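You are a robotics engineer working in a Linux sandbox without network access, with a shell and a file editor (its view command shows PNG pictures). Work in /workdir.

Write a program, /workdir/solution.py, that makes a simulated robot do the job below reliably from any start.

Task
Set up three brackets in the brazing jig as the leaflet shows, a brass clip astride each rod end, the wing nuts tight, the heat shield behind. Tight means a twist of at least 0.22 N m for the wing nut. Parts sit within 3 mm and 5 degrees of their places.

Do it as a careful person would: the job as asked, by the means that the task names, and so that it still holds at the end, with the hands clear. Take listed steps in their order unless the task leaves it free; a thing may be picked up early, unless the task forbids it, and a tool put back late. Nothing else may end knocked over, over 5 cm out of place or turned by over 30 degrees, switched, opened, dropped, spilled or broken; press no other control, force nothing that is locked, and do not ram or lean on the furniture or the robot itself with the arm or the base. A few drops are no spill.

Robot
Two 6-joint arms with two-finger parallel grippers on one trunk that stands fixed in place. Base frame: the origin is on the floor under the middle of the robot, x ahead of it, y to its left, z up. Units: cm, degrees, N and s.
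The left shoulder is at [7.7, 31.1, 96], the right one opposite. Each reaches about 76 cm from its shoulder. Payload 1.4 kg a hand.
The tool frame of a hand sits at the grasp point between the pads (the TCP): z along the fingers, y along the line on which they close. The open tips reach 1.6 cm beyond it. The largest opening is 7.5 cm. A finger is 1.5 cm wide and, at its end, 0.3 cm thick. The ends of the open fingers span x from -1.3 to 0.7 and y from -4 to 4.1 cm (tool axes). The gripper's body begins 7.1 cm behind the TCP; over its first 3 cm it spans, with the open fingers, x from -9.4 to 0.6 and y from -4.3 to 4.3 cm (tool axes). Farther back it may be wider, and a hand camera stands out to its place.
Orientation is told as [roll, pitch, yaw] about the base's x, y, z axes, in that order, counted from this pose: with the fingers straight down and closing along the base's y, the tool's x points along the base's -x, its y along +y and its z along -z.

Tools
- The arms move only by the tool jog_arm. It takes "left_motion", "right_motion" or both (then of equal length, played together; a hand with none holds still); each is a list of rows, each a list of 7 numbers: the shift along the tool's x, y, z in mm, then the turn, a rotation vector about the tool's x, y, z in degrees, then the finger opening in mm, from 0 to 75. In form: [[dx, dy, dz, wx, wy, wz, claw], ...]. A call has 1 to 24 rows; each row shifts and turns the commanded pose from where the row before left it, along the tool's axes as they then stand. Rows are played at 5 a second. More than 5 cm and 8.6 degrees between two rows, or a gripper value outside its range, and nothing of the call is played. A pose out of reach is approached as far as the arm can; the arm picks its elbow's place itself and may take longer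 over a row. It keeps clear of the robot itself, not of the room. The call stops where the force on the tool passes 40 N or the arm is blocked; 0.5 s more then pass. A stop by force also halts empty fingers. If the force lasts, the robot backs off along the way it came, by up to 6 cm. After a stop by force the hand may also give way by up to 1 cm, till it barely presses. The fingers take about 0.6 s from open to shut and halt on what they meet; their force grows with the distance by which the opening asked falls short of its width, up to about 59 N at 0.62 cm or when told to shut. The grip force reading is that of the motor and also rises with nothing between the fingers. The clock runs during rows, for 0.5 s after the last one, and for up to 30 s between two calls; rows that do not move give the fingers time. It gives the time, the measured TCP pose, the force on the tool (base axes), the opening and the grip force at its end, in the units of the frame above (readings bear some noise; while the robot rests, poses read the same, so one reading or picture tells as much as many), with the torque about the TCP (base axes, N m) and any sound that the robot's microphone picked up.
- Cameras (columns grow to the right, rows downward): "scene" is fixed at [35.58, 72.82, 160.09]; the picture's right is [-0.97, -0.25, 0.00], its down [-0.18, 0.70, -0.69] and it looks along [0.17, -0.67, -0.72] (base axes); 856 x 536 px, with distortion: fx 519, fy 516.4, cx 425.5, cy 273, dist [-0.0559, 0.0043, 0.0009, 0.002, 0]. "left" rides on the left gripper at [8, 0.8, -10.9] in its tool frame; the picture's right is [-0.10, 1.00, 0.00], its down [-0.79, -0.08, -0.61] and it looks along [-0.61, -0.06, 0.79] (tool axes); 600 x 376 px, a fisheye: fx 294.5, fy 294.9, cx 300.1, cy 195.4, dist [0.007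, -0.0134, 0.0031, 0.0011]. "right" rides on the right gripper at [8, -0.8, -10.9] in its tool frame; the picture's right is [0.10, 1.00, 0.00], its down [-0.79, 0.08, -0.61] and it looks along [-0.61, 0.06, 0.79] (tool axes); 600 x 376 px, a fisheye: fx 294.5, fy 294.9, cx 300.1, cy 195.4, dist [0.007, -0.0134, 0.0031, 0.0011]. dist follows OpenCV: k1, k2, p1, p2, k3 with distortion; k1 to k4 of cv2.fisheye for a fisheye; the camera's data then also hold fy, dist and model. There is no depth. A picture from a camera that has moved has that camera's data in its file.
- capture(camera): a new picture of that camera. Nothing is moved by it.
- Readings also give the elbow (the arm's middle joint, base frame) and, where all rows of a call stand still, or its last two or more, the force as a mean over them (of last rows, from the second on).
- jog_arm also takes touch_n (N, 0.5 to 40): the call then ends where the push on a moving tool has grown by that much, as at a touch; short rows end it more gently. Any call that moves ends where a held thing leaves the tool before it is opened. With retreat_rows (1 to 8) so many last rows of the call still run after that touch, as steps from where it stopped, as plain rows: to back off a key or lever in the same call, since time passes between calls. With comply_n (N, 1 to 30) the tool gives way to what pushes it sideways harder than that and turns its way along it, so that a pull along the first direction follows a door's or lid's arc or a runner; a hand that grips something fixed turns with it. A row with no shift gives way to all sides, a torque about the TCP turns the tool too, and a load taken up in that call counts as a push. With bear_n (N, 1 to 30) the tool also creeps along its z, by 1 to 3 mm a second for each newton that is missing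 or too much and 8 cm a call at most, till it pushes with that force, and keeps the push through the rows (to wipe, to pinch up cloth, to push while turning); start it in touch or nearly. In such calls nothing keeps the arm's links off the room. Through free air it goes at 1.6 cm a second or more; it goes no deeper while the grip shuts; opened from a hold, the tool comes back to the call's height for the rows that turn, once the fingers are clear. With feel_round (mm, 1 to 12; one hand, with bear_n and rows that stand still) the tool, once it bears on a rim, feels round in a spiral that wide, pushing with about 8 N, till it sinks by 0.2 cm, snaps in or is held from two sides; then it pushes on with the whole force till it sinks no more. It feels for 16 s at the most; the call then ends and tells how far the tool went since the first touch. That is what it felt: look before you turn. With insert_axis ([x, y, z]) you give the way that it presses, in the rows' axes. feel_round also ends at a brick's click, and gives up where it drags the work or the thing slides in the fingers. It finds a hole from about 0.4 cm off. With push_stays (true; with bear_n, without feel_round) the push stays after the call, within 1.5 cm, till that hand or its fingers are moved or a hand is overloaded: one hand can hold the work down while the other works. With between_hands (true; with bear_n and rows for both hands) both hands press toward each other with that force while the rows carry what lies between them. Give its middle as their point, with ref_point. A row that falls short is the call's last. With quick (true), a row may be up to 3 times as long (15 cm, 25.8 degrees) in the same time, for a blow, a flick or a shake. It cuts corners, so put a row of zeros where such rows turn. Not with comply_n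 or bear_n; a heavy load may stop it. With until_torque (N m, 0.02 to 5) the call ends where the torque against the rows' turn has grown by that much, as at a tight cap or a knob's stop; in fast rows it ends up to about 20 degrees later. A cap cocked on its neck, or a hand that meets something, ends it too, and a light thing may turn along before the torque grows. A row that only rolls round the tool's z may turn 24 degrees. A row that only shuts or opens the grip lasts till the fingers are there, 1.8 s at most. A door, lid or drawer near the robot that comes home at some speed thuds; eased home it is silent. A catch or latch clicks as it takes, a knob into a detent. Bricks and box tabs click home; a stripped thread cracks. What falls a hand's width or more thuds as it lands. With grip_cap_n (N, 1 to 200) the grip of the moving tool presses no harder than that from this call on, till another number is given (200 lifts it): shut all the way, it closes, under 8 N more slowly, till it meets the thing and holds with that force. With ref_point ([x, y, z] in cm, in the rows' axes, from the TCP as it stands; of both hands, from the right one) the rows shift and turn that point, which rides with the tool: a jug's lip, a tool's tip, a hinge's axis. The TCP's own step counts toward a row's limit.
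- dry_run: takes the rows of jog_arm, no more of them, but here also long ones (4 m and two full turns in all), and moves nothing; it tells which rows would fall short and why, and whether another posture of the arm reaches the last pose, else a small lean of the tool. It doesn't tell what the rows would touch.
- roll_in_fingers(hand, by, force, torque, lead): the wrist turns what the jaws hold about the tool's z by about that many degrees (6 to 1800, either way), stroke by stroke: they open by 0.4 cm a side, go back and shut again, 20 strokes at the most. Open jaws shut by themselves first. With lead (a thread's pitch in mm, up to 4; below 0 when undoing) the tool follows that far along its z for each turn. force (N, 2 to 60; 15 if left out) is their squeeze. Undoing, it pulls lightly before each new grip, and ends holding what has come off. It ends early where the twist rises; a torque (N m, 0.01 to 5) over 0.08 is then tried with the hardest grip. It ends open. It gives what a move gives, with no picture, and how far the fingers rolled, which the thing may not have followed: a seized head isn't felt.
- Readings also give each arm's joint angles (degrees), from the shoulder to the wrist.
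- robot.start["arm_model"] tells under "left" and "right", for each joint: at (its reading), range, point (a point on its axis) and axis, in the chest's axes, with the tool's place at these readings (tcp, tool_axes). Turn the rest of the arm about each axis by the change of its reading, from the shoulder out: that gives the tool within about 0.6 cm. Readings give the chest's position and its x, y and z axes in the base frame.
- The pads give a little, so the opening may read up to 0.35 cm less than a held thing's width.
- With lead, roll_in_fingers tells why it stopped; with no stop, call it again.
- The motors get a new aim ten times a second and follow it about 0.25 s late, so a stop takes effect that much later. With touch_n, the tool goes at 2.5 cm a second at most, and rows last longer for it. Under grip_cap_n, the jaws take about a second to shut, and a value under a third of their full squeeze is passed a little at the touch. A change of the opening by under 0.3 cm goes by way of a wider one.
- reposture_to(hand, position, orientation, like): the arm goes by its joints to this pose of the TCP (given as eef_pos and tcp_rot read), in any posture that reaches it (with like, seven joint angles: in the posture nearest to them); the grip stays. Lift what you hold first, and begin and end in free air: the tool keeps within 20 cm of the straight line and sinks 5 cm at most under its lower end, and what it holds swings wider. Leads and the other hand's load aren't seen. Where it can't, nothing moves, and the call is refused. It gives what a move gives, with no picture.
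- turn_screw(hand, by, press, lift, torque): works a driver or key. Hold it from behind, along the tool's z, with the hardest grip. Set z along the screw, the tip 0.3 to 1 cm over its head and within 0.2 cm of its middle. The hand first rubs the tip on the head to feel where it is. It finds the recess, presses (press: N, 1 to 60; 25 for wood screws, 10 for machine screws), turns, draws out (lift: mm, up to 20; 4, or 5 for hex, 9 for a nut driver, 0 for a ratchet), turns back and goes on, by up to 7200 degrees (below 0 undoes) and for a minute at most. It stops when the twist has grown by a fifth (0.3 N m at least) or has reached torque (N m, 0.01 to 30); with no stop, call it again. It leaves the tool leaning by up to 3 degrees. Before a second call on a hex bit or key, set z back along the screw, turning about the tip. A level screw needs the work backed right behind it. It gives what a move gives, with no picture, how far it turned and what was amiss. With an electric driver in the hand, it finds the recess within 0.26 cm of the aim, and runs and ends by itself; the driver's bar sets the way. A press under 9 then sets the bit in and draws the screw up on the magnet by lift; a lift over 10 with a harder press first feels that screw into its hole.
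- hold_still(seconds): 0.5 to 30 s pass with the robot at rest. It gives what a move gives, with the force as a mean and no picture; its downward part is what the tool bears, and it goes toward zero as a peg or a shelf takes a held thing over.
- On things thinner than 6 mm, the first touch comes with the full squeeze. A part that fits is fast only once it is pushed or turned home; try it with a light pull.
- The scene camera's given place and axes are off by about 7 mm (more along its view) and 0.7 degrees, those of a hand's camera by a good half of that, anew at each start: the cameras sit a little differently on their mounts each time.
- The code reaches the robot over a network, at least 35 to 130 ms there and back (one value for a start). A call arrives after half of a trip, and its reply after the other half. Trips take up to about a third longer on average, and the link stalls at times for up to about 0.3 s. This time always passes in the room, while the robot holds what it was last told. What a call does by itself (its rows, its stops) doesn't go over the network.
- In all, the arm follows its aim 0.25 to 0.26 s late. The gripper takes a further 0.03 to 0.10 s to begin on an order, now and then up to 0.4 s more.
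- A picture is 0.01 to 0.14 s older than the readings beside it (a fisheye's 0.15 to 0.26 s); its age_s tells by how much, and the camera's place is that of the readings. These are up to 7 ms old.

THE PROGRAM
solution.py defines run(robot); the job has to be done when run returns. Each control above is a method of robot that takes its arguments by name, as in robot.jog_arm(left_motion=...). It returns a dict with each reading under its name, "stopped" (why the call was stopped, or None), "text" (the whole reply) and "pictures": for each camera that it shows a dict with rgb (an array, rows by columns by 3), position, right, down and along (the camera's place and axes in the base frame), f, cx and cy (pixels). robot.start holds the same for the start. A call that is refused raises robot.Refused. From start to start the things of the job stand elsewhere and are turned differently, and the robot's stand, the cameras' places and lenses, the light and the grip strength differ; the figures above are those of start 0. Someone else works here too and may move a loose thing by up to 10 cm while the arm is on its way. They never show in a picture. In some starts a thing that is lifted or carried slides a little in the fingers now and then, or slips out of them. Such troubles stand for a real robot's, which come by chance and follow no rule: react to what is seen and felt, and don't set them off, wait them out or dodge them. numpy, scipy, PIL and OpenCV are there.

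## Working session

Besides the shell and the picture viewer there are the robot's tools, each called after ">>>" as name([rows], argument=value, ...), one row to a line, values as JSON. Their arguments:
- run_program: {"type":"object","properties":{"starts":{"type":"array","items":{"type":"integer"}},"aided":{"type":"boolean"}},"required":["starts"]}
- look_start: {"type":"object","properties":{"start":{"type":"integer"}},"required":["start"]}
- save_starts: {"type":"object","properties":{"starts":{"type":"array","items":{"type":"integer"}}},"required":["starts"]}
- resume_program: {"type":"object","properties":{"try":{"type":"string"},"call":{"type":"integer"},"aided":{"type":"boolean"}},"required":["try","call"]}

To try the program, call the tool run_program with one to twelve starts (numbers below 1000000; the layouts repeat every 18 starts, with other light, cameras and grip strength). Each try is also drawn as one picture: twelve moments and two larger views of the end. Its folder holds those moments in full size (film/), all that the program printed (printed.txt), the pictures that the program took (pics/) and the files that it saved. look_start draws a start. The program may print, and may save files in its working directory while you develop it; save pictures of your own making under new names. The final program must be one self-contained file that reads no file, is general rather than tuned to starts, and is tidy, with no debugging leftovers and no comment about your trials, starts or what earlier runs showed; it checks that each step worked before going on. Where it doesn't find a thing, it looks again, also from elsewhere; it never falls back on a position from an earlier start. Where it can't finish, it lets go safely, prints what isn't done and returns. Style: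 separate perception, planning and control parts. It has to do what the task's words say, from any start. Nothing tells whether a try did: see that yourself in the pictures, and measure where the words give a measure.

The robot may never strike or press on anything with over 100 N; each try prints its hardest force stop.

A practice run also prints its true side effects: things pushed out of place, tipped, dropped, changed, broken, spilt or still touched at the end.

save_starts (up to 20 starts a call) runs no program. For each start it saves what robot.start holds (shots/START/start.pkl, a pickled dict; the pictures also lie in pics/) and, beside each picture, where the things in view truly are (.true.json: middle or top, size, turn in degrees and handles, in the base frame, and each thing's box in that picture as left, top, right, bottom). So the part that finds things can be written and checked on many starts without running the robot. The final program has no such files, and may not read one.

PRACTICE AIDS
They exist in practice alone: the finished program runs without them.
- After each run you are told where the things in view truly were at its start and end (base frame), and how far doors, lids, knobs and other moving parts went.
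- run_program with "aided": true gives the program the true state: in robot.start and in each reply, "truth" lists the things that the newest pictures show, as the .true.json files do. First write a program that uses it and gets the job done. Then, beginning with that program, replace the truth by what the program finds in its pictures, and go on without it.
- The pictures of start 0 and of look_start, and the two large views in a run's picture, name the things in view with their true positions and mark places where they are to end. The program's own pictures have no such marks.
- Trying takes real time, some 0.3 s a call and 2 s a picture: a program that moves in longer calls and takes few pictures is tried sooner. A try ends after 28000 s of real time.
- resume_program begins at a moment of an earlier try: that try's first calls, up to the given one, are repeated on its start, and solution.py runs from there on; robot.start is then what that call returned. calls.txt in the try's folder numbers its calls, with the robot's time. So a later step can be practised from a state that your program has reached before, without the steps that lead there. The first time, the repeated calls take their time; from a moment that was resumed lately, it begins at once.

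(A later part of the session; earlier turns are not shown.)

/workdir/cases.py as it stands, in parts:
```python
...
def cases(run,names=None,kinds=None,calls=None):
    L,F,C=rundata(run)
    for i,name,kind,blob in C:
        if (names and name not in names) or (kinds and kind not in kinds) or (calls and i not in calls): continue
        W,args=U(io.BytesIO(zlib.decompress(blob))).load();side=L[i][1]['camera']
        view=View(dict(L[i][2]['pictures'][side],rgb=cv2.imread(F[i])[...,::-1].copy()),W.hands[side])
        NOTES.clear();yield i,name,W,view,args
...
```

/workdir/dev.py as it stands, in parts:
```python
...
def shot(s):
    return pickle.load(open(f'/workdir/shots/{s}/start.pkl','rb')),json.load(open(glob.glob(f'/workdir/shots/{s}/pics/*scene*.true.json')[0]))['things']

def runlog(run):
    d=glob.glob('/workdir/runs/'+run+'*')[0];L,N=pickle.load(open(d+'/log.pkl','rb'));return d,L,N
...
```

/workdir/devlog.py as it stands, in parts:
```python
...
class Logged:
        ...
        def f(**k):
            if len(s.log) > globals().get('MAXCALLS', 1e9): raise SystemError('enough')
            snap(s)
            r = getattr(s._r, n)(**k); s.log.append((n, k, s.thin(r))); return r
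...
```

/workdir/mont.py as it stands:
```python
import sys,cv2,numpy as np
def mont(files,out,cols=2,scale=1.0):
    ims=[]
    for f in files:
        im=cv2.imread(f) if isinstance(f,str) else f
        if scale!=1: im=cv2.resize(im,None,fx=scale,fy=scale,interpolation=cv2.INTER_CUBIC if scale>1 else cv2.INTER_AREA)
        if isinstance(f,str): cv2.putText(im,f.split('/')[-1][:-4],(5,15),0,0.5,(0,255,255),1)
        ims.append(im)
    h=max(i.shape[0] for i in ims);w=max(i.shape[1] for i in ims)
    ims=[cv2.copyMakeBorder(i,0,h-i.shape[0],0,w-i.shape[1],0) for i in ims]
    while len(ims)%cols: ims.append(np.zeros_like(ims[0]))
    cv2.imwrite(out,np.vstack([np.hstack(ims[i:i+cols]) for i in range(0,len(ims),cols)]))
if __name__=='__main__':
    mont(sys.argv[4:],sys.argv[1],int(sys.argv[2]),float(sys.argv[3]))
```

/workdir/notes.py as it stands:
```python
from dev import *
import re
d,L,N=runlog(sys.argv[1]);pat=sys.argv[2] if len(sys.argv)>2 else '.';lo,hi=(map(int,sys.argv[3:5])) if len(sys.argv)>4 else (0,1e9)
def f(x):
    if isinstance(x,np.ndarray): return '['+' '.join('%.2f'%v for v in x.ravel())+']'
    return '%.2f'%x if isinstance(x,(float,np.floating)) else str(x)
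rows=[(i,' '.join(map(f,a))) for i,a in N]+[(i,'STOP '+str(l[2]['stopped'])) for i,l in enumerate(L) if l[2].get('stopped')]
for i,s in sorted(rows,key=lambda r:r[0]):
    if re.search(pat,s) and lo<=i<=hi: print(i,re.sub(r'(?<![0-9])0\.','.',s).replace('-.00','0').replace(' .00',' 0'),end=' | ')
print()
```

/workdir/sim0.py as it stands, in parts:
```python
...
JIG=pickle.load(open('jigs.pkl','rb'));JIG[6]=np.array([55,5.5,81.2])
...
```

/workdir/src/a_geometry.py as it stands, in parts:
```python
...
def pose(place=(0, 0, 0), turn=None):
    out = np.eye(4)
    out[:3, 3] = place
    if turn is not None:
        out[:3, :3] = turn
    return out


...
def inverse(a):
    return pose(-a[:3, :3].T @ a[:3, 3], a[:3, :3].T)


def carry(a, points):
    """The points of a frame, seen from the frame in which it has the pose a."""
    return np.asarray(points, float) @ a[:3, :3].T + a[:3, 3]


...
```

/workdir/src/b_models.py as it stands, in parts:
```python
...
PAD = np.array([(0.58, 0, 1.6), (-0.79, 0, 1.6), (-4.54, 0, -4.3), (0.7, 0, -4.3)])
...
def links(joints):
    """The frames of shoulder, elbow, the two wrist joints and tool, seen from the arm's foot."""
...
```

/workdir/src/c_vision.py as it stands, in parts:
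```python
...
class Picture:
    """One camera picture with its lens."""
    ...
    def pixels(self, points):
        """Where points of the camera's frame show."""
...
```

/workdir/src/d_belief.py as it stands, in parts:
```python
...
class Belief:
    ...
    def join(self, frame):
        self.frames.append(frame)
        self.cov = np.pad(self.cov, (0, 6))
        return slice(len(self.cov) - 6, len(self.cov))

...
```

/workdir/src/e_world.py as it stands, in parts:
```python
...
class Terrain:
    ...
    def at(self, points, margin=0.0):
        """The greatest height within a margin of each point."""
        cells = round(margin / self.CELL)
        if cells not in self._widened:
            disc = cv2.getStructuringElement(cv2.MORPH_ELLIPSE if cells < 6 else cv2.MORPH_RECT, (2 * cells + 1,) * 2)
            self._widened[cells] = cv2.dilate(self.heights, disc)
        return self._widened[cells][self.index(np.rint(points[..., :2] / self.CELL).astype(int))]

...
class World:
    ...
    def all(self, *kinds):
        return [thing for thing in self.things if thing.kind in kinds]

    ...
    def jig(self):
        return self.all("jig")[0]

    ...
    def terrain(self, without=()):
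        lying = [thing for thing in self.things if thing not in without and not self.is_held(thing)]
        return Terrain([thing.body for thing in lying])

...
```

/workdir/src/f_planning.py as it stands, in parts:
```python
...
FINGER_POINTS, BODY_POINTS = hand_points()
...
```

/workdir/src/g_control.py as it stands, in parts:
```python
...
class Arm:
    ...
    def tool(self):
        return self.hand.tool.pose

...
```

```bash
cd /workdir; cat dev.py | head -60; cat ov.py; python3 notes.py 031_start3 '^(?!fix)' 1040 1082; python3 - <<'E'
from dev import *
d,L,N=runlog('031_start3')
for i,l in enumerate(L):
    if 1040<=i<=1082:
        T=[t for t in l[2].get('truth',[]) if 'shield' in t['name']]
        r=l[2]
        print(i,l[0][:4],'%.0f'%r.get('clock',0), r.get('left_wrist_force'), r.get('left_gripper_width'), [(t['centre'],t['yaw'],t['tilt']) for t in T] if l[0]=='capture' else '')
E
```

```text
import glob,pickle,sys,time,json
def load(pattern='a-z'):
    g={}
    for f in sorted(glob.glob('/workdir/src/[%s]_*.py'%pattern)): exec(compile(open(f).read(),f,'exec'),g)
    return g
import numpy as np,cv2
np.set_printoptions(precision=2,suppress=True,linewidth=200)
from mont import mont
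def draw(pic,outlines,scale=3,crop=None,gain=1.15,measure=0):
    im=np.clip(pic.rgb[...,::-1]*gain,0,255).astype(np.uint8)
    x0,y0,x1,y1=[int(v) for v in crop] if crop is not None else (0,0,im.shape[1],im.shape[0])
    im=cv2.warpAffine(im,np.float32([[scale,0,-x0*scale],[0,scale,-y0*scale]]),(int((x1-x0)*scale),int((y1-y0)*scale)),flags=cv2.INTER_CUBIC)
    for k,o in enumerate(outlines):
        if not len(o.points): continue
        s=o.support()
        for p,w in zip(o.pixels,s):
            q=(p-[x0,y0])*scale
            cv2.circle(im,(int(q[0]*16),int(q[1]*16)),16 if scale>=2 else 10,(0,255,0) if w>.4 else (255,0,255),-1,cv2.LINE_AA,4)
    return np.rot90(im,2).copy() if pic.fisheye else im
def shot(s):
    return pickle.load(open(f'/workdir/shots/{s}/start.pkl','rb')),json.load(open(glob.glob(f'/workdir/shots/{s}/pics/*scene*.true.json')[0]))['things']

def runlog(run):
    d=glob.glob('/workdir/runs/'+run+'*')[0];L,N=pickle.load(open(d+'/log.pkl','rb'));return d,L,N
def pic_of(d,L,i,cam):
    p=dict(L[i][2]['pictures'][cam]);n=sum(1 for l in L[:i] if cam in (l[2].get('pictures') or {}))
    f=sorted(glob.glob(d+'/pics/*_%s.png'%cam),key=lambda x:int(x.split('/')[-1].split('_')[0]))
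    n+=len(f)-sum(1 for l in L if cam in (l[2].get('pictures') or {}))
    p['rgb']=cv2.imread(f[n])[...,::-1].copy();return p
def start_of(d,L):
    st=dict(L[0][2]);st['pictures']={k:dict(v,rgb=np.zeros((376,600,3),np.uint8)) for k,v in (st.get('pictures') or {}).items()};return st
def scatter(x,y,c=None,title='',xl=None,yl=None,W=300,H=260):
    x,y=np.asarray(x,float),np.asarray(y,float);xl=xl or np.percentile(x,[.5,99.5]);yl=yl or np.percentile(y,[1,99])
    im=np.full((H,W,3),255,np.uint8);P=lambda a,b:(int(15+(a-xl[0])/(xl[1]-xl[0])*(W-30)),int(H-20-(b-yl[0])/(yl[1]-yl[0])*(H-45)))
    cv2.line(im,P(xl[0],0),P(xl[1],0),(190,)*3);cv2.line(im,P(0,yl[0]),P(0,yl[1]),(190,)*3)
    c=np.zeros(len(x)) if c is None else np.asarray(c,float);col=cv2.applyColorMap((np.clip(c,0,1)*255).astype(np.uint8)[None],cv2.COLORMAP_JET)[0]
    for a,b,k in zip(x,y,col): cv2.circle(im,P(a,b),2,k.tolist(),-1)
    cv2.putText(im,'%s y %.2f..%.2f'%(title,*yl),(3,14),0,.42,(0,0,0));cv2.putText(im,'x %.1f..%.1f'%tuple(xl),(3,H-4),0,.42,(0,0,0));return im
"ov.py RUN calls [halfspan] [nolines]: pictures with the belief after them drawn in"
from dev import *
import os
globals().update(load('a-e'))
d,L,N=runlog(sys.argv[1]);r=int(sys.argv[3]) if len(sys.argv)>3 else 130
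S=pickle.load(open(d+'/snaps.pkl','rb')) if os.path.exists(d+'/snaps.pkl') and len(sys.argv)<5 else {}
caps=[i for i,l in enumerate(L) if l[0]=='capture'];calls=[int(x) for x in sys.argv[2].split(',')] if sys.argv[2][0]!='-' else caps[int(sys.argv[2]):]
fs=sorted(glob.glob(d+'/pics/*.png'),key=lambda x:int(x.split('/')[-1].split('_')[0]));fs=fs[len(fs)-len(caps):];ims=[]
Wd=600 if len(calls)<5 else 420
for c in calls:
    i=max(k for k in caps if k<=c);cam=L[i][1]['camera'];p=dict(L[i][2]['pictures'][cam]);p['rgb']=cv2.imread(fs[caps.index(i)])[...,::-1].copy();P=Picture(p);O=[]
    if i in S:
        side,C,T,w,th=S[i];*f,palm=hand_bodies(T,w);O=[Outline(P,C,[(SHAPES[k],q) for k,q in th]+f,[palm])]
    h=min(int(r*.7),188);cy=max(170,h) if h<188 else 188
    im=draw(P,O,Wd/(2*r),(300-r,cy-h,300+r,cy+h));cv2.putText(im,str(i),(5,20),0,.7,(0,255,255),2);ims.append(im)
mont(ims,'v/a.png',2 if len(ims) in(2,4) else min(3,len(ims)))
1040 shield seen .90 [13.15 0 .01 0 .25 -.02] | 1040 shield left [.00 4.30 7.48] (4, 20, 26) | 1047 sink [.15 .07 .43] .03 | 1048 sink [-.12 0 .04] -.33 | 1049 grip shield 1.20 1.17 34.40 [.02 -.30 .17 -3.18 -.02 2.06] | 1052 held shield .79 [-.19 -.04 8.44 -110.42 -110.49 29.04] | 1052 saved 1052 | 1055 held shield .85 [-.16 -.02 8.42 -110.39 -110.45 29.21] | 1058 held shield .89 [-.16 -.02 8.40 -110.37 -110.45 29.23] | 1058 miss [.17 .05 2.44] [-.05 -.80 .31] | 1059 sink [.23 -.01 1.78] .13 | 1060 sink [-.04 -.07 1.57] .12 | 1061 sink [.04 -.03 .96] .19 | 1062 sink [.18 -.12 .45] .38 | 1063 sink [.23 -.12 .33] .74 | 1064 sink [.16 -.18 .23] .95 | 1066 held shield .82 [-.03 -.02 8.39 -109.72 -110.04 29.99] | 1066 down [.16 -.05 .09 .18 -1.44 .58] | 1067 wall [.39 .28 .06 -.68 .17 .98] | 1068 level [.27 .20 -.01 -.71 .47 .59] | 1071 held shield .94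 [-.05 -.01 8.37 -109.79 -110.27 29.81] | 1071 level [.09 -.31 .36 -1.06 .11 .14] | 1072 right [7.00 3.78 6.63] | 1073 right [7.88 3.82 6.49] | 1074 right [8.51 4.03 5.89] | 1075 saved 1075 | 1077 choose shield .66 .80 .16 | 1077 sits shield [.13 -.29 .55 -3.58 .39 .39] | 1080 choose shield .27 .94 .71 | 1080 sits shield [.19 -.35 .98 -5.15 -1.07 -.21] | 1080 saved 1080 | 
1040 capt 0 None None [([56.4, 29.2, 78.7], -90.0, 0)]
1041 jog_ 1744 [-1.4, -0.5, 1.8] 2.96 
1042 hold 1745 [2.9, 0.8, 2.3] 2.96 
1043 capt 0 None None [([56.4, 29.2, 78.7], -90.0, 0)]
1044 jog_ 1747 [-0.2, -0.3, 2.4] 2.96 
1045 hold 1748 [-1.2, -1.4, 1.5] 2.96 
1046 capt 0 None None [([56.4, 29.2, 78.7], -90.0, 0)]
1047 jog_ 1749 [-1.4, -0.5, 2.6] 2.96 
1048 jog_ 1750 [5.4, 0.6, -0.5] 2.96 
1049 jog_ 1752 [12.5, 3.1, -0.7] 1.17 
1050 jog_ 1754 [0.8, 0.0, -3.0] 1.17 
1051 hold 1755 [5.5, 0.7, -3.5] 1.17 
1052 capt 0 None None [([56.1, 29.2, 82.1], -90.0, 3)]
1053 jog_ 1760 [0.7, 0.7, 0.9] 1.17 
1054 hold 1762 [0.8, -0.2, 1.3] 1.17 
1055 capt 0 None None [([58.5, -5.8, 91.4], -90.0, 21)]
1056 jog_ 1764 [12.9, -7.2, 0.4] 1.17 
1057 hold 1765 [14.3, -6.5, 0.4] 1.17 
1058 capt 0 None None [([58.4, -5.7, 89.3], -89.0, 21)]
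1059 jog_ 1767 [11.9, -6.9, 0.6] 1.17 
1060 jog_ 1768 [14.1, -6.6, 0.0] 1.17 
1061 jog_ 1769 [12.4, -6.6, -0.2] 1.17 
1062 jog_ 1770 [12.2, -5.7, 0.2] 1.17 
1063 jog_ 1771 [10.3, -6.0, 2.8] 1.17 
1064 jog_ 1772 [-12.0, 6.7, -3.5] 1.17 
1065 hold 1774 [-10.9, 6.1, -3.2] 1.17 
1066 capt 0 None None [([58.4, -5.8, 87.1], -89.0, 22)]
1067 jog_ 1777 [0.6, -9.1, 4.2] 1.17 
1068 jog_ 1779 [-10.0, 0.0, 4.3] 1.17 
1069 jog_ 1782 [-12.2, 7.3, -5.1] 1.17 
1070 hold 1783 [-10.5, 6.4, -4.5] 1.17 
1071 capt 0 None None [([58.3, -5.8, 86.8], -90.0, 20)]
1072 jog_ 1785 [-12.6, 6.2, -1.4] 2.26 
1073 jog_ 1788 [-11.3, 5.9, -2.0] 2.77 
1074 jog_ 1790 [2.9, -2.6, 2.2] 3.28 
1075 jog_ 1792 [8.8, -4.8, 0.3] 3.28 
1076 hold 1793 [3.6, -2.6, -0.9] 3.28 
1077 capt 0 None None [([59.6, -5.6, 86.0], -90.0, 5)]
1078 jog_ 1798 [10.4, -8.3, 1.2] 7.49 
1079 hold 1799 [9.7, -8.3, 1.8] 7.49 
1080 capt 0 None None [([59.6, -5.6, 86.0], -90.0, 5)]
1081 jog_ 1803 [1.0, -0.6, -1.1] 7.49 
1082 hold 1804 [-4.0, 2.2, -2.5] 7.49 
```

```bash
cd /workdir; python3 notes.py 031_start13 '^(?!fix)' 527 724 | cut -c1-5000; python3 notes.py 031_start13 '^(?!fix)' 868 884;  python3 notes.py 031_start3 '^(?!fix|stroke)' 755 840 | cut -c1-5000
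```

```text
527 choose strap .90 .91 .03 | 527 sits strap [.06 .03 .03 -.02 .03 -1.00] | 527 saved 527 | 538 leg strap 1 right 20.14 [70.78 -12.00 74.67] 46.36 2.00 | 545 sink [.91 -.23 1.27] .40 | 546 sink [1.16 -.12 1.13] 1.06 | 548 grip strap 2.00 1.54 0 [-1.24 -.79 -.52 12.20 -3.77 -11.27] | 550 trouble the fingers missed a strap | 550 leg strap 1 right 14.62 [70.83 -11.97 74.64] 51.28 2.00 | 553 wider strap .20 .96 [-.12 -.63 0 -.22 -.29 1.26] | 557 sink [.91 -.09 1.37] .29 | 558 sink [.96 .07 1.31] 1.03 | 560 grip strap 2.00 1.54 .10 [-1.29 -.70 -.61 11.46 -3.04 -12.09] | 562 trouble the fingers missed a strap | 562 leg strap 1 right 17.69 [71.31 -11.53 74.64] 46.67 2.00 | 569 sink [1.07 -.12 1.20] .59 | 571 grip strap 2.00 1.66 .20 [-1.47 -.86 -.63 11.25 -2.32 -10.73] | 573 trouble the fingers missed a strap | 573 leg strap 1 right 12.77 [71.31 -11.56 74.63] 51.39 2.00 | 576 wider strap .44 .98 [-.27 -.28 .03 0 .05 .62] | 580 sink [.50 -.11 .96] .34 | 581 sink [.69 -.12 .77] .71 | 583 grip strap 2.00 1.66 .10 [-.63 -.33 -.29 9.20 -1.77 -10.86] | 585 trouble the fingers missed a strap | 585 leg strap 1 right 16.68 [71.68 -11.43 74.65] 46.58 2.00 | 588 wider strap .63 .97 [0 -.48 -.02 .24 .32 -2.05] | 592 sink [.94 -.10 1.26] .40 | 594 grip strap 2.00 1.66 .10 [-1.45 -.75 -.68 11.40 -1.68 -9.90] | 596 trouble the fingers missed a strap | 599 wider strap .56 .89 [-.08 -.29 .01 -.07 -.03 -.45] | 659 saved 659 | 724 saved 724 | 724 leg nut 0 left 7.45 [41.99 -28.82 75.92] 50.25 1.70 | 
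868 shield seen .77 [13.14 .02 0 0 .62 .04] | 871 shield seen .82 [13.14 .03 0 .01 .52 .25] | 871 shield left [.00 -.35 7.55] (4, 20, 26) | 878 sink [-.03 -.05 .05] .05 | 879 grip shield 1.20 1.17 43.10 [-.05 .01 -.41 3.47 -.18 .59] | 880 saved 880 | 880 STOP stopped in row 7 (left hand): the held thing left the tool; the commanded pose is now the measured one | 883 choose rod .71 .68 -.02 | 883 sits rod [.04 .11 0 -.01 -.01 -.88] | 883 choose sheet .95 .92 .01 | 883 sits sheet [.01 .01 0 -.02 -.02 .25] | 883 choose clip .86 .90 .03 | 883 sits clip [.00 0 0 -.05 -.01 -.24] | 883 choose clip .80 .82 .02 | 883 sits clip [.03 0 0 -.09 0 -.06] | 883 choose strap .86 .89 .02 | 883 sits strap [.10 .01 .02 -.05 .01 -.79] | 
755 choose nut .77 .78 0 | 755 nut [.00 0 .04 -.24 -.02 106.92] .23 | 757 STOP stopped in row 7 (left hand): the torque grew by the amount asked; the commanded pose is now the measured one | 758 STOP stopped in row 4 (left hand): the torque grew by the amount asked; the commanded pose is now the measured one | 763 choose nut .73 .43 -.27 | 763 nut [.02 -.01 -.02 .28 .27 6.25] .36 | 763 saved 763 | 763 leg nut 1 right 6.66 [36.84 -38.61 75.92] 25.20 1.70 | 763 resync [-.44 -1.73 3.97 -3.65 .65 3.32] | 773 sink [-.02 .12 .41] .01 | 774 sink [.08 -.04 .06] .07 | 775 grip nut 1.70 1.60 27.20 [-.09 .13 -.01 -.01 -.10 .15] | 778 held nut .82 [.62 -.01 1.77 175.76 -.07 -38.81] | 782 held nut .74 [.59 -.01 1.79 -175.83 .13 38.48] | 785 held nut .71 [.57 -.01 1.81 175.88 -.20 -38.23] | 785 miss [-.18 .46 1.24] [-.15 .74 .74] | 786 sink [-.20 .14 .73] 0 | 787 sink [-.01 .10 .60] -.13 | 788 sink [-.03 -.03 .33] .17 | 789 sink [-.05 .02 .20] .37 | 790 sink [-.03 .02 .15] .62 | 791 sink [-.02 .02 .09] .86 | 793 held nut .75 [.57 -.01 1.84 175.88 -.26 -38.30] | 793 down [-.17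 -.18 .35 -.30 .76 .68] | 796 held nut .72 [.51 -.01 1.91 175.86 -.30 -38.32] | 799 held nut .74 [.49 0 1.95 -175.91 .33 38.08] | 799 miss [-.11 .30 1.22] [.11 .21 .63] | 800 sink [.00 .21 .97] .24 | 801 sink [-.13 .06 .48] -.01 | 802 sink [-.03 -.05 .36] -.13 | 803 sink [-.01 -.05 .24] .11 | 804 sink [-.02 -.03 .18] .36 | 805 sink [-.02 -.04 .17] .65 | 806 sink [-.05 0 .09] .86 | 808 held nut .72 [.50 0 1.95 -175.93 .37 38.03] | 808 down [-.06 -.11 .29 .25 .71 .30] | 811 held nut .75 [.49 0 1.96 -175.85 .50 38.05] | 814 held nut .70 [.49 0 1.97 -175.88 .48 37.91] | 814 miss [-.14 .15 .86] [.10 -.17 .15] | 815 sink [-.12 .06 .74] .01 | 816 sink [-.02 .04 .79] .08 | 817 sink [.20 .09 .57] .62 | 818 sink [.01 -.09 .26] .61 | 819 sink [-.06 -.11 .11] .73 | 820 sink [-.10 -.02 .07] .83 | 822 held nut .70 [.49 0 1.97 -175.90 .51 37.84] | 822 down [.06 -.11 .28 .23 .40 .04] | 825 held nut .74 [.49 0 1.96 -175.84 .63 37.91] | 828 held nut .72 [.47 0 1.99 -175.85 .61 37.99] | 828 miss [-.10 .12 1.16] [.09 .04 .17] | 829 sink [.13 .18 .88] .15 | 830 sink [.03 .11 .60] .02 | 831 sink [.17 .04 .10] .09 | 832 sink [.18 .15 -.05] .07 | 834 held nut .76 [.48 0 1.98 -175.93 .55 37.93] | 834 down [-.23 .02 -.02 .30 .61 .10] | 834 twist 105 | 840 choose nut .71 .71 0 | 840 sits nut [-.01 -.02 .06 -.01 .09 -3.80] | 840 saved 840 | 
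```

View /workdir/runs/031_start13/film.png

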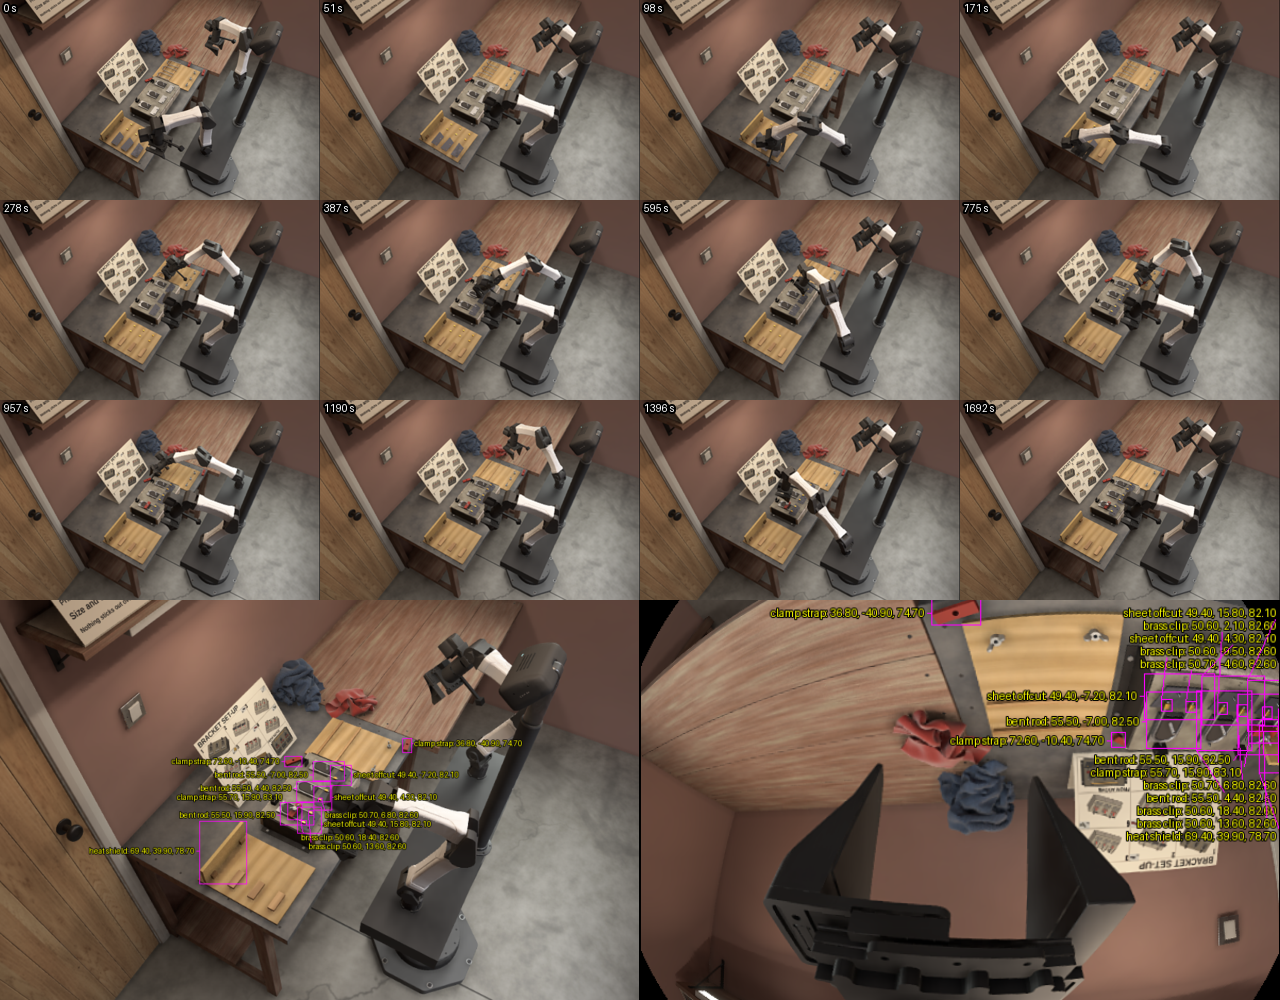

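```bash
cd /workdir; cat cases.py; python3 - <<'E'
from dev import *
d,L,N=runlog('031_start13')
for i,l in enumerate(L):
    r=l[2]
    if 538<=i<=548 and l[0]!='capture':
        print(i,l[0][:4],'%.0f'%r.get('clock',0), r.get('right_eef_pos'), r.get('right_tcp_rot'), r.get('right_wrist_force'), r.get('right_joint angles'), r['stopped'], 'short' in r['text'])
print([ (i,t['box']) for i,l in enumerate(L) for t in l[2].get('truth',[]) if l[0]=='capture' and 'strap' in t['name'] and abs(t['centre'][0]-36.8)<1 and i>455])
E
python3 ov.py 031_start13 541,544,553,556 200
```

```text
from dev import *
import io,zlib,functools
G=load('a-f');G['note']=lambda *a:NOTES.append(a);NOTES=[];globals().update({k:v for k,v in G.items() if k[0]!='_'})
@functools.cache
def rundata(run):
    d,L,N=runlog(run);caps=[i for i,l in enumerate(L) if l[0]=='capture']
    fs=sorted(glob.glob(d+'/pics/*.png'),key=lambda x:int(x.split('/')[-1].split('_')[0]));fs=fs[len(fs)-len(caps):]
    return L,dict(zip(caps,fs)),pickle.load(open(d+'/cases.pkl','rb'))
class U(pickle.Unpickler):
    def persistent_load(s,p): return SHAPES[p[1]] if p[0]=='shape' else G[p[1]]
def cases(run,names=None,kinds=None,calls=None):
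    L,F,C=rundata(run)
    for i,name,kind,blob in C:
        if (names and name not in names) or (kinds and kind not in kinds) or (calls and i not in calls): continue
        W,args=U(io.BytesIO(zlib.decompress(blob))).load();side=L[i][1]['camera']
        view=View(dict(L[i][2]['pictures'][side],rgb=cv2.imread(F[i])[...,::-1].copy()),W.hands[side])
        NOTES.clear();yield i,name,W,view,args
def zoom(view,W,centre,bodies,half=40,size=240,txt='',without=()):
    px=view.pixels(np.array(centre))[0];O=[Outline(view.picture,view.camera.pose,bodies,W.screens(view,centre,3,without))] if bodies else []
    im=draw(view.picture,O,size/2/half,(px[0]-half,px[1]-half,px[0]+half,px[1]+half));im=cv2.resize(im,(size,size));cv2.putText(im,txt,(3,14),0,.45,(0,255,255),1);return im
539 jog_ 878 [69.14, -15.3, 79.04] [-18.6, -45.3, 73.6] [0.3, -0.2, 3.4] [8.6, 71.2, 0.0, 45.4, 22.7, 61.6, -46.5] None False
540 hold 879 [69.16, -15.3, 79.02] [-18.7, -45.3, 73.7] [-0.7, 0.1, 2.7] [8.6, 71.2, 0.0, 45.5, 22.5, 61.6, -46.5] None False
542 jog_ 881 [69.51, -15.31, 77.97] [-20.1, -45.7, 74.6] [-0.4, -0.6, 2.8] [8.6, 72.3, 0.0, 46.3, 19.5, 61.7, -46.5] None False
543 hold 882 [69.53, -15.31, 77.96] [-20.2, -45.7, 74.7] [-0.2, -0.9, 3.9] [8.5, 72.3, 0.0, 46.4, 19.4, 61.7, -46.5] None False
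545 jog_ 884 [69.81, -15.34, 77.55] [-22.2, -46.1, 75.9] [7.3, -1.3, 4.9] [8.6, 72.3, 0.0, 48.2, 16.1, 62.0, -46.4] None False
546 jog_ 886 [70.04, -15.29, 77.4] [-25.5, -47.0, 78.3] [8.5, -2.2, 5.5] [8.6, 71.1, 0.0, 52.4, 10.7, 62.0, -46.4] None False
547 jog_ 886 [70.2, -15.39, 77.6] [-26.6, -47.2, 78.9] [8.9, 0.0, -0.3] [8.5, 70.8, 0.0, 53.0, 9.6, 62.1, -46.4] None False
548 jog_ 888 [70.23, -15.35, 77.62] [-26.6, -47.2, 79.0] [-9.9, -1.3, 1.0] [8.5, 70.9, 0.0, 52.9, 9.6, 62.1, -46.4] None FalseTraceback (most recent call last):
  File "<stdin>", line 7, in <module>
KeyError: 'box'
```

```bash
cd /workdir; python3 - <<'E'
from dev import *
d,L,N=runlog('031_start13')
T=[(i,t) for i,l in enumerate(L) for t in l[2].get('truth',[]) if l[0]=='capture' and 'strap' in t['name'] and abs(t['centre'][0]-36.8)<1]
print(T[0]); print([i for i,t in T])
E
python3 ov.py 031_start13 541,544,553,556 200
```

```text
(5, {'name': 'clamp strap', 'centre': [36.8, -40.9, 74.7], 'size': [6.4, 2.0, 1.4], 'yaw': 100.0, 'tilt': 0, 'foot_top_z': [74.0, 75.4]})
[5, 10, 13, 16, 19, 22, 27, 30, 33, 36, 39, 42, 45, 51, 55, 58, 65, 69, 73, 84, 87, 90, 96, 99, 102, 108, 112, 116, 119, 125, 128, 131, 137, 141, 146, 149, 155, 158, 161, 168, 172, 177, 180, 187, 190, 193, 200, 204, 209, 212, 218, 221, 224, 230, 234, 237, 240, 246, 250, 253, 256, 264, 267, 270, 277, 282, 287, 290, 296, 300, 303, 307, 311, 315, 318, 324, 328, 331, 336, 340, 343, 346, 352, 355, 358, 363, 367, 370, 373, 379, 382, 385, 390, 394, 397, 400, 406, 409, 412, 417, 421, 424, 427, 433, 436, 439, 445, 449, 452, 455, 460, 463, 466, 469, 475, 478, 481, 485, 489, 495, 498, 504, 507, 510, 513, 522, 527, 532, 535, 538, 541, 544, 553, 556, 565, 568, 576, 579, 588, 591, 599, 602, 605, 608, 611, 614, 617, 620, 625, 628, 633, 636, 639, 642,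 645, 648, 651, 656, 659, 664, 667, 670, 673, 676, 679, 682, 685, 690, 693, 698, 701, 704, 707, 710, 713, 716, 721, 724, 728, 731, 737, 740, 743, 750, 753, 756, 760, 766, 770, 788, 806, 824, 836, 839, 842, 847, 852, 865, 868, 871, 874, 877, 883, 886, 891, 896, 909]
```

View /workdir/v/a.png

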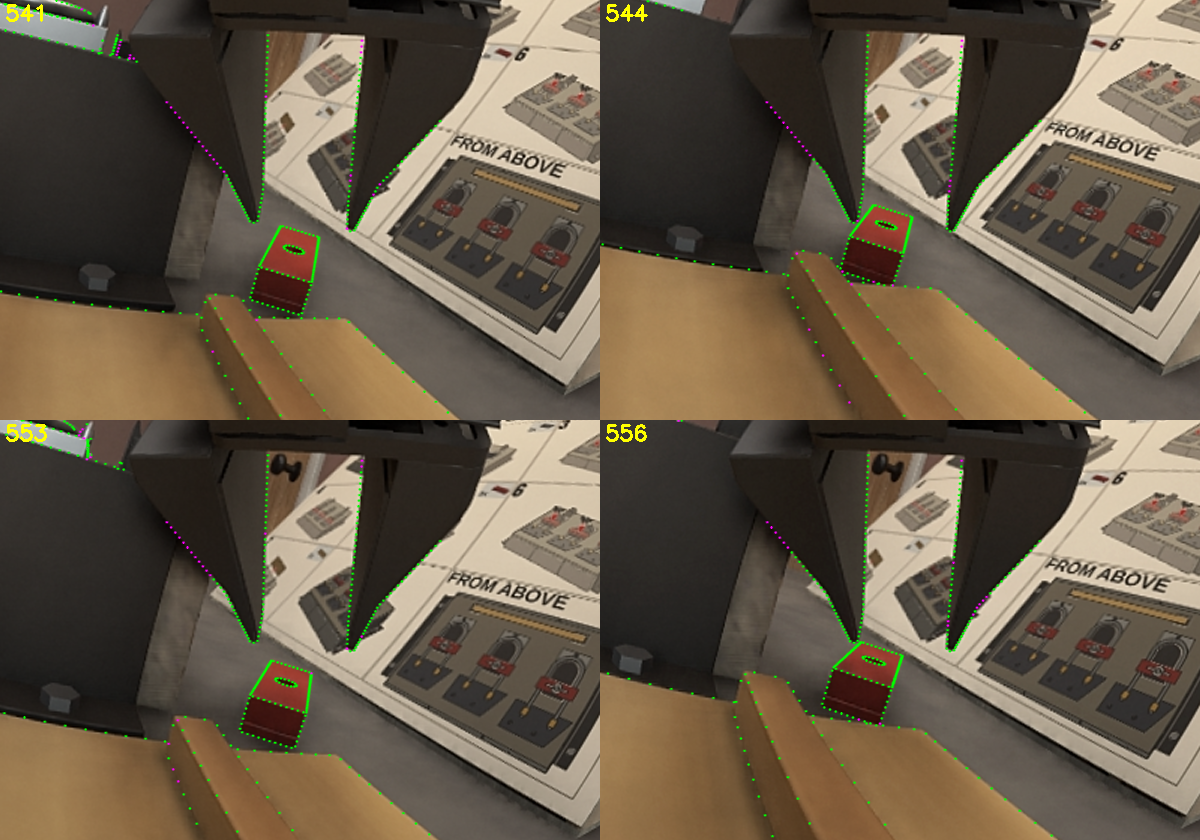

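```bash
cd /workdir; cat > s.py <<'E'
from cases import *
for i,n,W,view,args in cases('031_start13',['reconsider'],['strap'],[541,544,553,556,568,579,591]):
    h=view.hand;T=h.tool.pose;ter=W.terrain()
    B=carry(T,BODY_POINTS);c=B[:,2]-ter.at(B,0.0);c2=B[:,2]-ter.at(B,1.2)
    C=h.camera.pose
    fr=[h.base.pose@f for f in links(h.joints.readings+h.joints.offsets)]
    print(i,'tip',carry(T,PAD[0]),'cam',C[:3,3],'ter',ter.at(C[:3,3],1.0),'clear %.2f %.2f'%(c.min(),c2.min()),BODY_POINTS[c2.argmin()],'links',[f[:3,3].round(0).tolist() for f in fr[1:4]])
print(W.jig.pose[:3,3],W.all('rod board')[0].pose[:3,3])
E
python3 s.py
```

```text
541 tip [ 69.17 -14.7   77.21] cam [ 61.13 -27.47  81.07] ter 74.86221 clear 4.32 3.57 [ 10.14   1.9  -11.89] links [[32.0, -26.0, 105.0], [56.0, -22.0, 99.0], [61.0, -21.0, 93.0]]
544 tip [ 69.69 -14.97  76.19] cam [ 61.57 -27.75  79.83] ter 74.86245 clear 3.06 3.06 [-3.22  4.6  -6.8 ] links [[32.0, -26.0, 104.0], [56.0, -22.0, 97.0], [61.0, -21.0, 92.0]]
553 tip [ 70.27 -13.54  77.27] cam [ 62.27 -26.67  79.75] ter 74.86115 clear 3.09 3.09 [  8.79   1.9  -10.16] links [[32.0, -26.0, 104.0], [56.0, -22.0, 98.0], [61.0, -21.0, 92.0]]
556 tip [ 71.24 -13.36  76.42] cam [ 63.31 -26.58  78.67] ter 74.860374 clear 1.99 1.86 [  8.79  -1.9  -10.16] links [[33.0, -26.0, 102.0], [57.0, -22.0, 96.0], [62.0, -21.0, 91.0]]
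568 tip [ 70.3  -14.66  75.92] cam [ 62.39 -27.58  79.57] ter 74.86145 clear 2.80 2.67 [  8.79  -1.9  -10.16] links [[33.0, -26.0, 103.0], [57.0, -22.0, 97.0], [62.0, -21.0, 92.0]]
579 tip [ 70.35 -14.4   75.95] cam [ 62.77 -27.78  78.4 ] ter 74.860725 clear 1.74 1.56 [  8.79  -1.9  -10.16] links [[33.0, -26.0, 103.0], [57.0, -23.0, 96.0], [62.0, -22.0, 91.0]]
591 tip [ 70.88 -14.09  76.17] cam [ 62.54 -26.7   79.95] ter 74.85973 clear 3.02 2.22 [-3.22  4.6  -6.8 ] links [[33.0, -25.0, 102.0], [57.0, -21.0, 98.0], [62.0, -20.0, 92.0]]
[54.93  4.08 81.23] [ 54.48 -28.96  74.87]
```

```bash
cd /workdir; cat sim0.py; cat t30.py; ls old shots
```

```text
from dev import *
globals().update(load('a-f'))
JIG=pickle.load(open('jigs.pkl','rb'));JIG[6]=np.array([55,5.5,81.2])
K={'sheet offcut':'sheet','brass clip':'clip','heat shield':'shield','bent rod':'rod','clamp strap':'strap'}
def world(n):
    st,tr=shot(n);W=World(st);S=spread_of(.01,.01)
    W.add('jig',pose(JIG[n]),S)
    sh=[x for x in tr if x['name']=='heat shield'][0];B=flat_pose(*sh['centre'][:2],BOARD,sh['yaw']+90)@pose((-13,0,0));W.add('sheet board',B,S)
    rods=[x for x in tr if x['name']=='bent rod'];R=flat_pose(*rods[1]['centre'][:2],BOARD,rods[1]['yaw']+92)@pose((-7.4,0,0));W.add('rod board',R,S)
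    for t in tr:
        k=K.get(t['name'])
        if k in(None,'clip'): continue
        p=flat_pose(*t['centre'][:2],t['foot_top_z'][0],t['yaw']+90)
        if k=='strap' and t['tilt']:
            if t['tilt']==90: p=p@pose((-.69,0,1),rot(Y,90))
            else: p=W.terrain().rest(SHAPES[k],shifted(p,Z))
        W.add(k,p,S)
    for x in(-11,-3.5,4):
        for y in(-4.2,-9): W.add('clip',B@flat_pose(x,y,0,x*.9+7),S)
    for y,a in((7.5,0),(0,20),(-7.5,40)): W.add('nut',R@flat_pose(-12.5,y,0,a+90),S)
    return W
if __name__=='__main__':
  for n in map(int,sys.argv[1:]):
    W=world(n);t0=time.time();out=[]
    for kind in('sheet','rod','clip','strap','nut'):
        txt=kind+':'
        for i,seat in enumerate(seats(kind)):
            seat=W.jig.pose@seat
            free=[t for t in W.all(kind) if t.seat is None]
            if not free: break
            for th in sorted(free,key=lambda t:t.centre[0]):
              s=''
              for k in range(4):
                c=Carrier(W,th);leg=c.plan(seat,False)
                if leg is None or leg.cost>12: leg=c.plan(seat,True)
                if leg is None: s+='X';break
                g=inverse(th.pose)@leg.tool;skew=angle_between(g,leg.grasp.tool)
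                s+='%s%.0f'%(leg.side[0],180-tilt_of(leg.tool))+('s%.0f'%skew if skew>1 else '')+('/%.0f'%leg.cost if k==0 else '')
                th.local=leg.goal
                if distance(leg.goal,seat)<.1: th.seat=i;break
              txt+=' '+s
              if th.seat is not None: break
        out.append(txt)
    print(n,JIG[n][:2],' | '.join(out),'%.0fs'%(time.time()-t0),flush=True)
from sim0 import *
for n in range(18):
    W=world(n);B=W.all('sheet board')[0];t0=time.time()
    txt='%2d jig %s board %s yaw %.0f shift %.1f |'%(n,JIG[n][:2].round(0),B.pose[:2,3].round(0),yaw_of(B.pose),board_shift(W,B)[0])
    sheets=sorted(W.all('sheet'),key=lambda t:t.centre[0])
    for i,th in enumerate(sheets):
        leg=Carrier(W,th).plan(W.jig.pose@landing('sheet',i),False)
        txt+=' %.0f:%s'%(th.centre[0],'%.0f'%leg.cost if leg else 'X')
    print(txt,'%.0fs'%(time.time()-t0),flush=True)
old:
anyfit.py
ba0.py
e1.py
e2.py
e3.py
e4.py
fing.py
jig2.py
jig3.py
jigfit.py
k0.py
k1.py
kin.py
kin2.py
kin3.py
leaf.py
partfit.py
partfit2.py
parts.py
t.py
t1.py
t10.py
t11.py
t12.py
t13.py
t14.py
t15.py
t16.py
t17.py
t18.py
t19.py
t2.py
t20.py
t21.py
t3.py
t4.py
t5.py
t6.py
t7.py
t8.py
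t9.py
x1.py
x2.py
x3.py
x4.py
x5.py
x6.py
x6_strokes.py
x7.py
x8.py

shots:
0
1
10
11
12
13
14
15
16
17
2
3
4
5
6
7
8
9
```

```bash
cd /workdir; cat > s.py <<'E'
from sim0 import *
ims=[]
for n in range(18):
    st,tr=shot(n);J=JIG[n]
    S=[t for t in tr if t['name']=='clamp strap']
    print(n,'jig',J[:2].round(0),' '.join('(%.0f %.0f z%.1f y%.0f t%d r%.0f)'%(t['centre'][0]-J[0],t['centre'][1]-J[1],t['centre'][2],t['yaw'],t['tilt'],np.hypot(t['centre'][0]-6,t['centre'][1]+30)) for t in S),[t['name'] for t in tr if t['name'] not in K and 'nut' not in t['name']])
for n in (3,4,7,9,13,16):
    im=cv2.imread(glob.glob(f'shots/{n}/pics/*scene.png')[0]);st,tr=shot(n)
    P=Picture(st['pictures']['scene']);c=P.pixels(carry(inverse(P.told),np.array([JIG[n][0]+12,JIG[n][1]-15,75.])))
    x,y=int(c[0]),int(c[1]);im=cv2.copyMakeBorder(im,100,100,100,100,0)[y+30:y+170,x+20:x+180]
    im=cv2.resize(im,None,fx=2.6,fy=2.6,interpolation=cv2.INTER_CUBIC);cv2.putText(im,str(n),(5,20),0,.7,(0,255,255),2);ims.append(im)
mont(ims,'v/a.png',3)
E
python3 s.py
```

```text
0 jig [61. -3.] (-4 -29 z75.6 y-80 t0 r51) (-3 -41 z75.6 y112 t0 r54) (-13 -50 z74.7 y149 t0 r49) []
1 jig [56.  3.] (-16 -5 z74.7 y-59 t0 r44) (-14 -47 z74.7 y161 t0 r38) (0 -49 z74.7 y96 t0 r53) ['rod board']
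2 jig [47. -4.] (-20 -31 z75.1 y-91 t29 r21) (-16 -49 z74.7 y-33 t0 r33) (18 -28 z74.7 y-54 t0 r59) []
3 jig [50. -5.] (1 -52 z74.7 y161 t0 r52) (18 -14 z74.7 y-6 t0 r63) (-6 -45 z75.3 y90 t7 r43) []
4 jig [ 55. -10.] (15 -15 z74.7 y86 t0 r65) (-5 -32 z75.6 y-4 t0 r46) (-5 -37 z75.6 y157 t0 r48) []
5 jig [59. -5.] (-13 -51 z74.7 y110 t0 r48) (0 -52 z74.7 y0 t0 r59) (-5 -33 z75.6 y119 t0 r49) []
6 jig [55.  6.] (-7 -26 z75.6 y99 t0 r43) (-15 -22 z75.1 y98 t33 r36) (-6 -50 z74.7 y-73 t0 r46) ['sheet board']
7 jig [56. -5.] (14 -17 z74.7 y172 t0 r65) (-12 -51 z74.7 y-134 t0 r46) (-5 -39 z75.6 y-127 t0 r47) []
8 jig [50. -5.] (-5 -44 z75.6 y123 t0 r43) (-13 -4 z74.7 y-72 t0 r38) (-7 -51 z74.7 y-158 t0 r45) []
9 jig [50. -7.] (-14 -48 z74.7 y-25 t0 r40) (-6 -29 z75.6 y-88 t0 r39) (17 -26 z75.0 y-93 t90 r61) []
10 jig [60. -6.] (-17 -13 z74.7 y42 t0 r39) (-12 -47 z75.2 y38 t10 r48) (-3 -37 z75.6 y128 t0 r52) ['rod board']
11 jig [56. -0.] (-2 -29 z75.6 y-121 t0 r48) (-14 -49 z74.7 y22 t0 r40) (-2 -50 z74.7 y158 t0 r52) []
12 jig [56. -1.] (-16 -12 z74.7 y-73 t0 r38) (-6 -48 z74.7 y157 t0 r48) (-17 -31 z75.1 y-91 t30 r33) []
13 jig [53.  6.] (18 -17 z74.7 y57 t0 r68) (-2 -49 z75.2 y-80 t8 r47) (-16 -46 z74.7 y100 t0 r33) []
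14 jig [62. -7.] (-18 -7 z74.7 y-138 t0 r41) (-15 -15 z74.7 y105 t0 r41) (-10 -27 z75.6 y-159 t0 r46) []
15 jig [ 61. -12.] (-12 -46 z74.7 y-6 t0 r50) (-7 -39 z75.6 y139 t0 r52) (-15 -13 z74.7 y-151 t0 r40) []
16 jig [60. -5.] (-16 -4 z74.7 y-77 t0 r44) (18 -8 z74.7 y-27 t0 r75) (-14 -50 z74.7 y-49 t0 r47) []
17 jig [57. 10.] (-15 -19 z74.7 y-8 t0 r41) (-6 -22 z75.5 y155 t2 r48) (-6 -47 z75.2 y64 t9 r45) []
```

View /workdir/v/a.png

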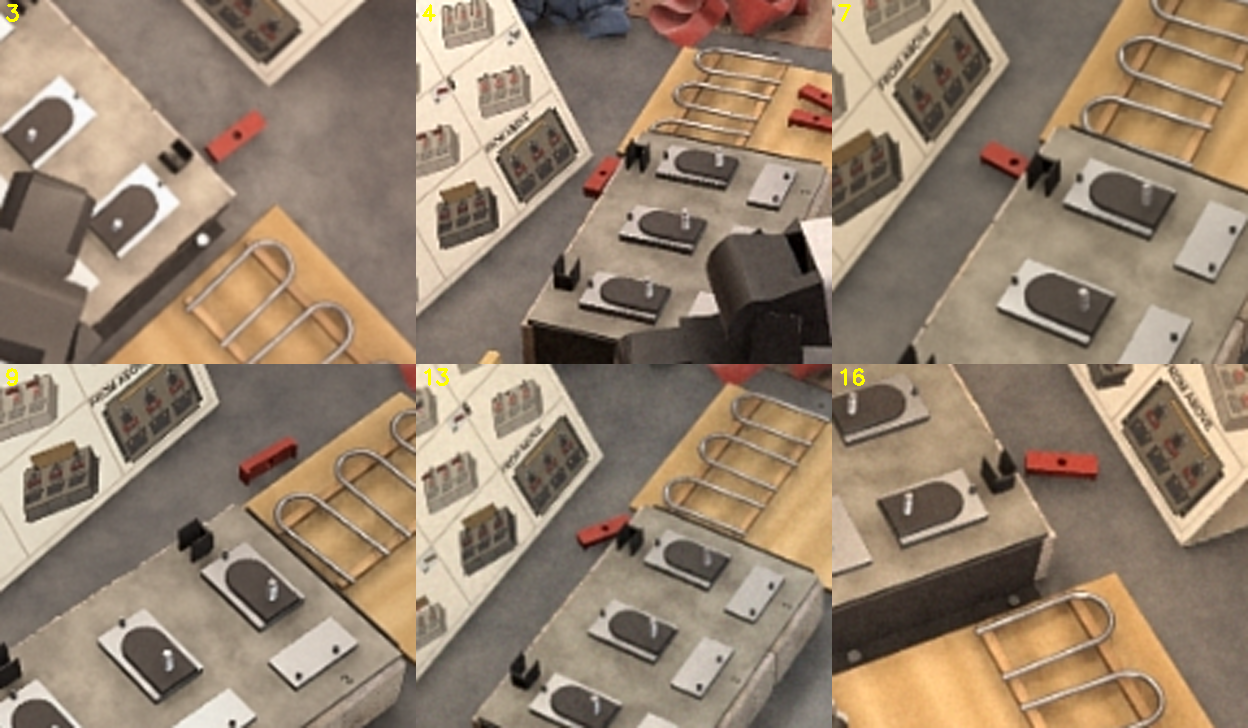

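>>> save_starts(starts=[22,25,34])

```text
shots/22: start.pkl, pics/000_scene.true.json, pics/000_right.true.json, pics/000_left.true.json
shots/25: start.pkl, pics/000_scene.true.json, pics/000_right.true.json, pics/000_left.true.json
shots/34: start.pkl, pics/000_scene.true.json, pics/000_right.true.json, pics/000_left.true.json
```

```bash
cd /workdir; cat old/t16.py; cat old/jig3.py | head -40
```

```text
from sim0 import *
BP=np.r_[BODY_POINTS,box((-7.5,-1.3),(-3.2,3.2),(-17,-20))]
for n in (3,4,7,9,13,16,2):
    W=world(n);th=max(W.all('strap'),key=lambda t:t.centre[0]);T=W.terrain([th]);h=W.hands['right']
    out=[]
    for name,pts in (('end',[(0,2.4,0),(0,-2.4,0)]),('mid',[(0,0,0)])):
        res=[]
        for p in pts:
            P=carry(th.pose,p);P[2]=74.4
            O=[(az,t,r) for az in range(-30,100,5) for t in range(20,80,5) for r in range(-90,91,10)]
            R=np.array([rot(rot(Z,az)@X,r) @leaning(az,t) if 0 else leaning(az,t)@rot(Z,r) for az,t,r in O])
            tools=np.tile(np.eye(4),(len(O),1,1));tools[:,:3,:3]=R;tools[:,:3,3]=P-R@np.array([0,0,1.6])+.5*Z
            room=h.readings_for(tools)[1];b=carry_all(tools,BP);cl=(b[...,2]-T.at(b,.8)).min(1)
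            f=carry_all(tools,finger_points(3.5));f=f[:,finger_points(3.5)[:,2]<0];cf=(f[...,2]-T.at(f,.3)).min(1)
            ok=(room>0)&(cl>.3)&(cf>0)
            ax=R[:,:,1];roll=np.degrees(np.arcsin(abs(ax[:,2])));sk=abs(wrap(np.degrees(np.arctan2(ax[:,1],ax[:,0]))-yaw_of(th.pose),180))
            for i in np.flatnonzero(ok): res.append((roll[i],sk[i],O[i],room[i]))
        if not res: out.append(name+' none');continue
        a=min(res,key=lambda r:r[0]+r[1]);b=min(res,key=lambda r:r[0]+90-r[1])
        out.append('%s n=%d across: roll %.0f skew %.0f %s room %.0f | along: roll %.0f skew %.0f %s'%(name,len(res),*a,b[0],90-b[1],b[2]))
    print(n,th.centre,'\n   '.join(['']+out))
from parts import *
import functools
C=pickle.load(open('cal.pkl','rb'));D={(n,l[0]):l for n in'83' for l in pickle.load(open('runs/005_start%s/log.pkl'%n,'rb'))}
K=[k for i,k in enumerate(C) if C[k]['q']>.68 and (k[1][0]=='f' or i%3==0)];G=dict(JG);G.update(kz=2.7,kh=1.7,kq=2.0);cams=[]
for i in range(len(K)): Z6(G,'c%d_'%i);cams+=N6('c%d_'%i)
pics=[Picture(D[k][2]) for k in K]
@functools.lru_cache(200)
def sh(t): return jig(dict(zip(JG,t)))
def build(g):
    S=sh(tuple(g[k] for k in JG));out=[]
    for i,k in enumerate(K):
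        cam=C[k]['cam']@P6(g,'c%d_'%i);out.append((pics[i],cam,[(S,np.eye(4))],hand(cam@inverse(C[k]['mount']),7.5),None))
    return out
fitany(build,G,cams+[k for k in JG if k not in('st',)],(5,4,3,3,2,2),sig={k:.3 for k in JG})
pickle.dump(G,open('jig3.pkl','wb'));V=build(G);i=K.index(('3','fork1'));j=K.index(('3','fork0'));k=K.index(('8','fork0'))
ims=[draw(V[i][0],[Outline(*V[i][:4])],5,(150,10,330,130)),draw(V[i][0],[Outline(*V[i][:4])],5,(0,70,180,190)),draw(V[j][0],[Outline(*V[j][:4])],5,(200,0,380,120)),draw(V[k][0],[Outline(*V[k][:4])],5,(100,70,280,190))]
mont(ims,'v/a.png',2)
SC,VV=pickle.load(open('pf.pkl','rb'));G2=pickle.load(open('pf2.pkl','rb'));VV=[v for v in VV if v[0]=='8'];S=sh(tuple(G[k] for k in JG))
for i,v in enumerate(VV):
    if v[1] in('lb0','lb1','rb0','rb1','lb3','lb5','rb2'):
        pic=Picture(D[v[0],v[1]][2]);cam=v[2]@P6(G2,'c%d_'%i);g={};Z6(g,'j')
        fitany(lambda g:[(pic,cam,[(S,pose((51,-5.3,81.5))@P6(g,'j'))],hand(cam@inverse(v[3]),7.5),None)],g,N6('j',(0,1,2,5)),(10,8,6,5,4,3,2))
```

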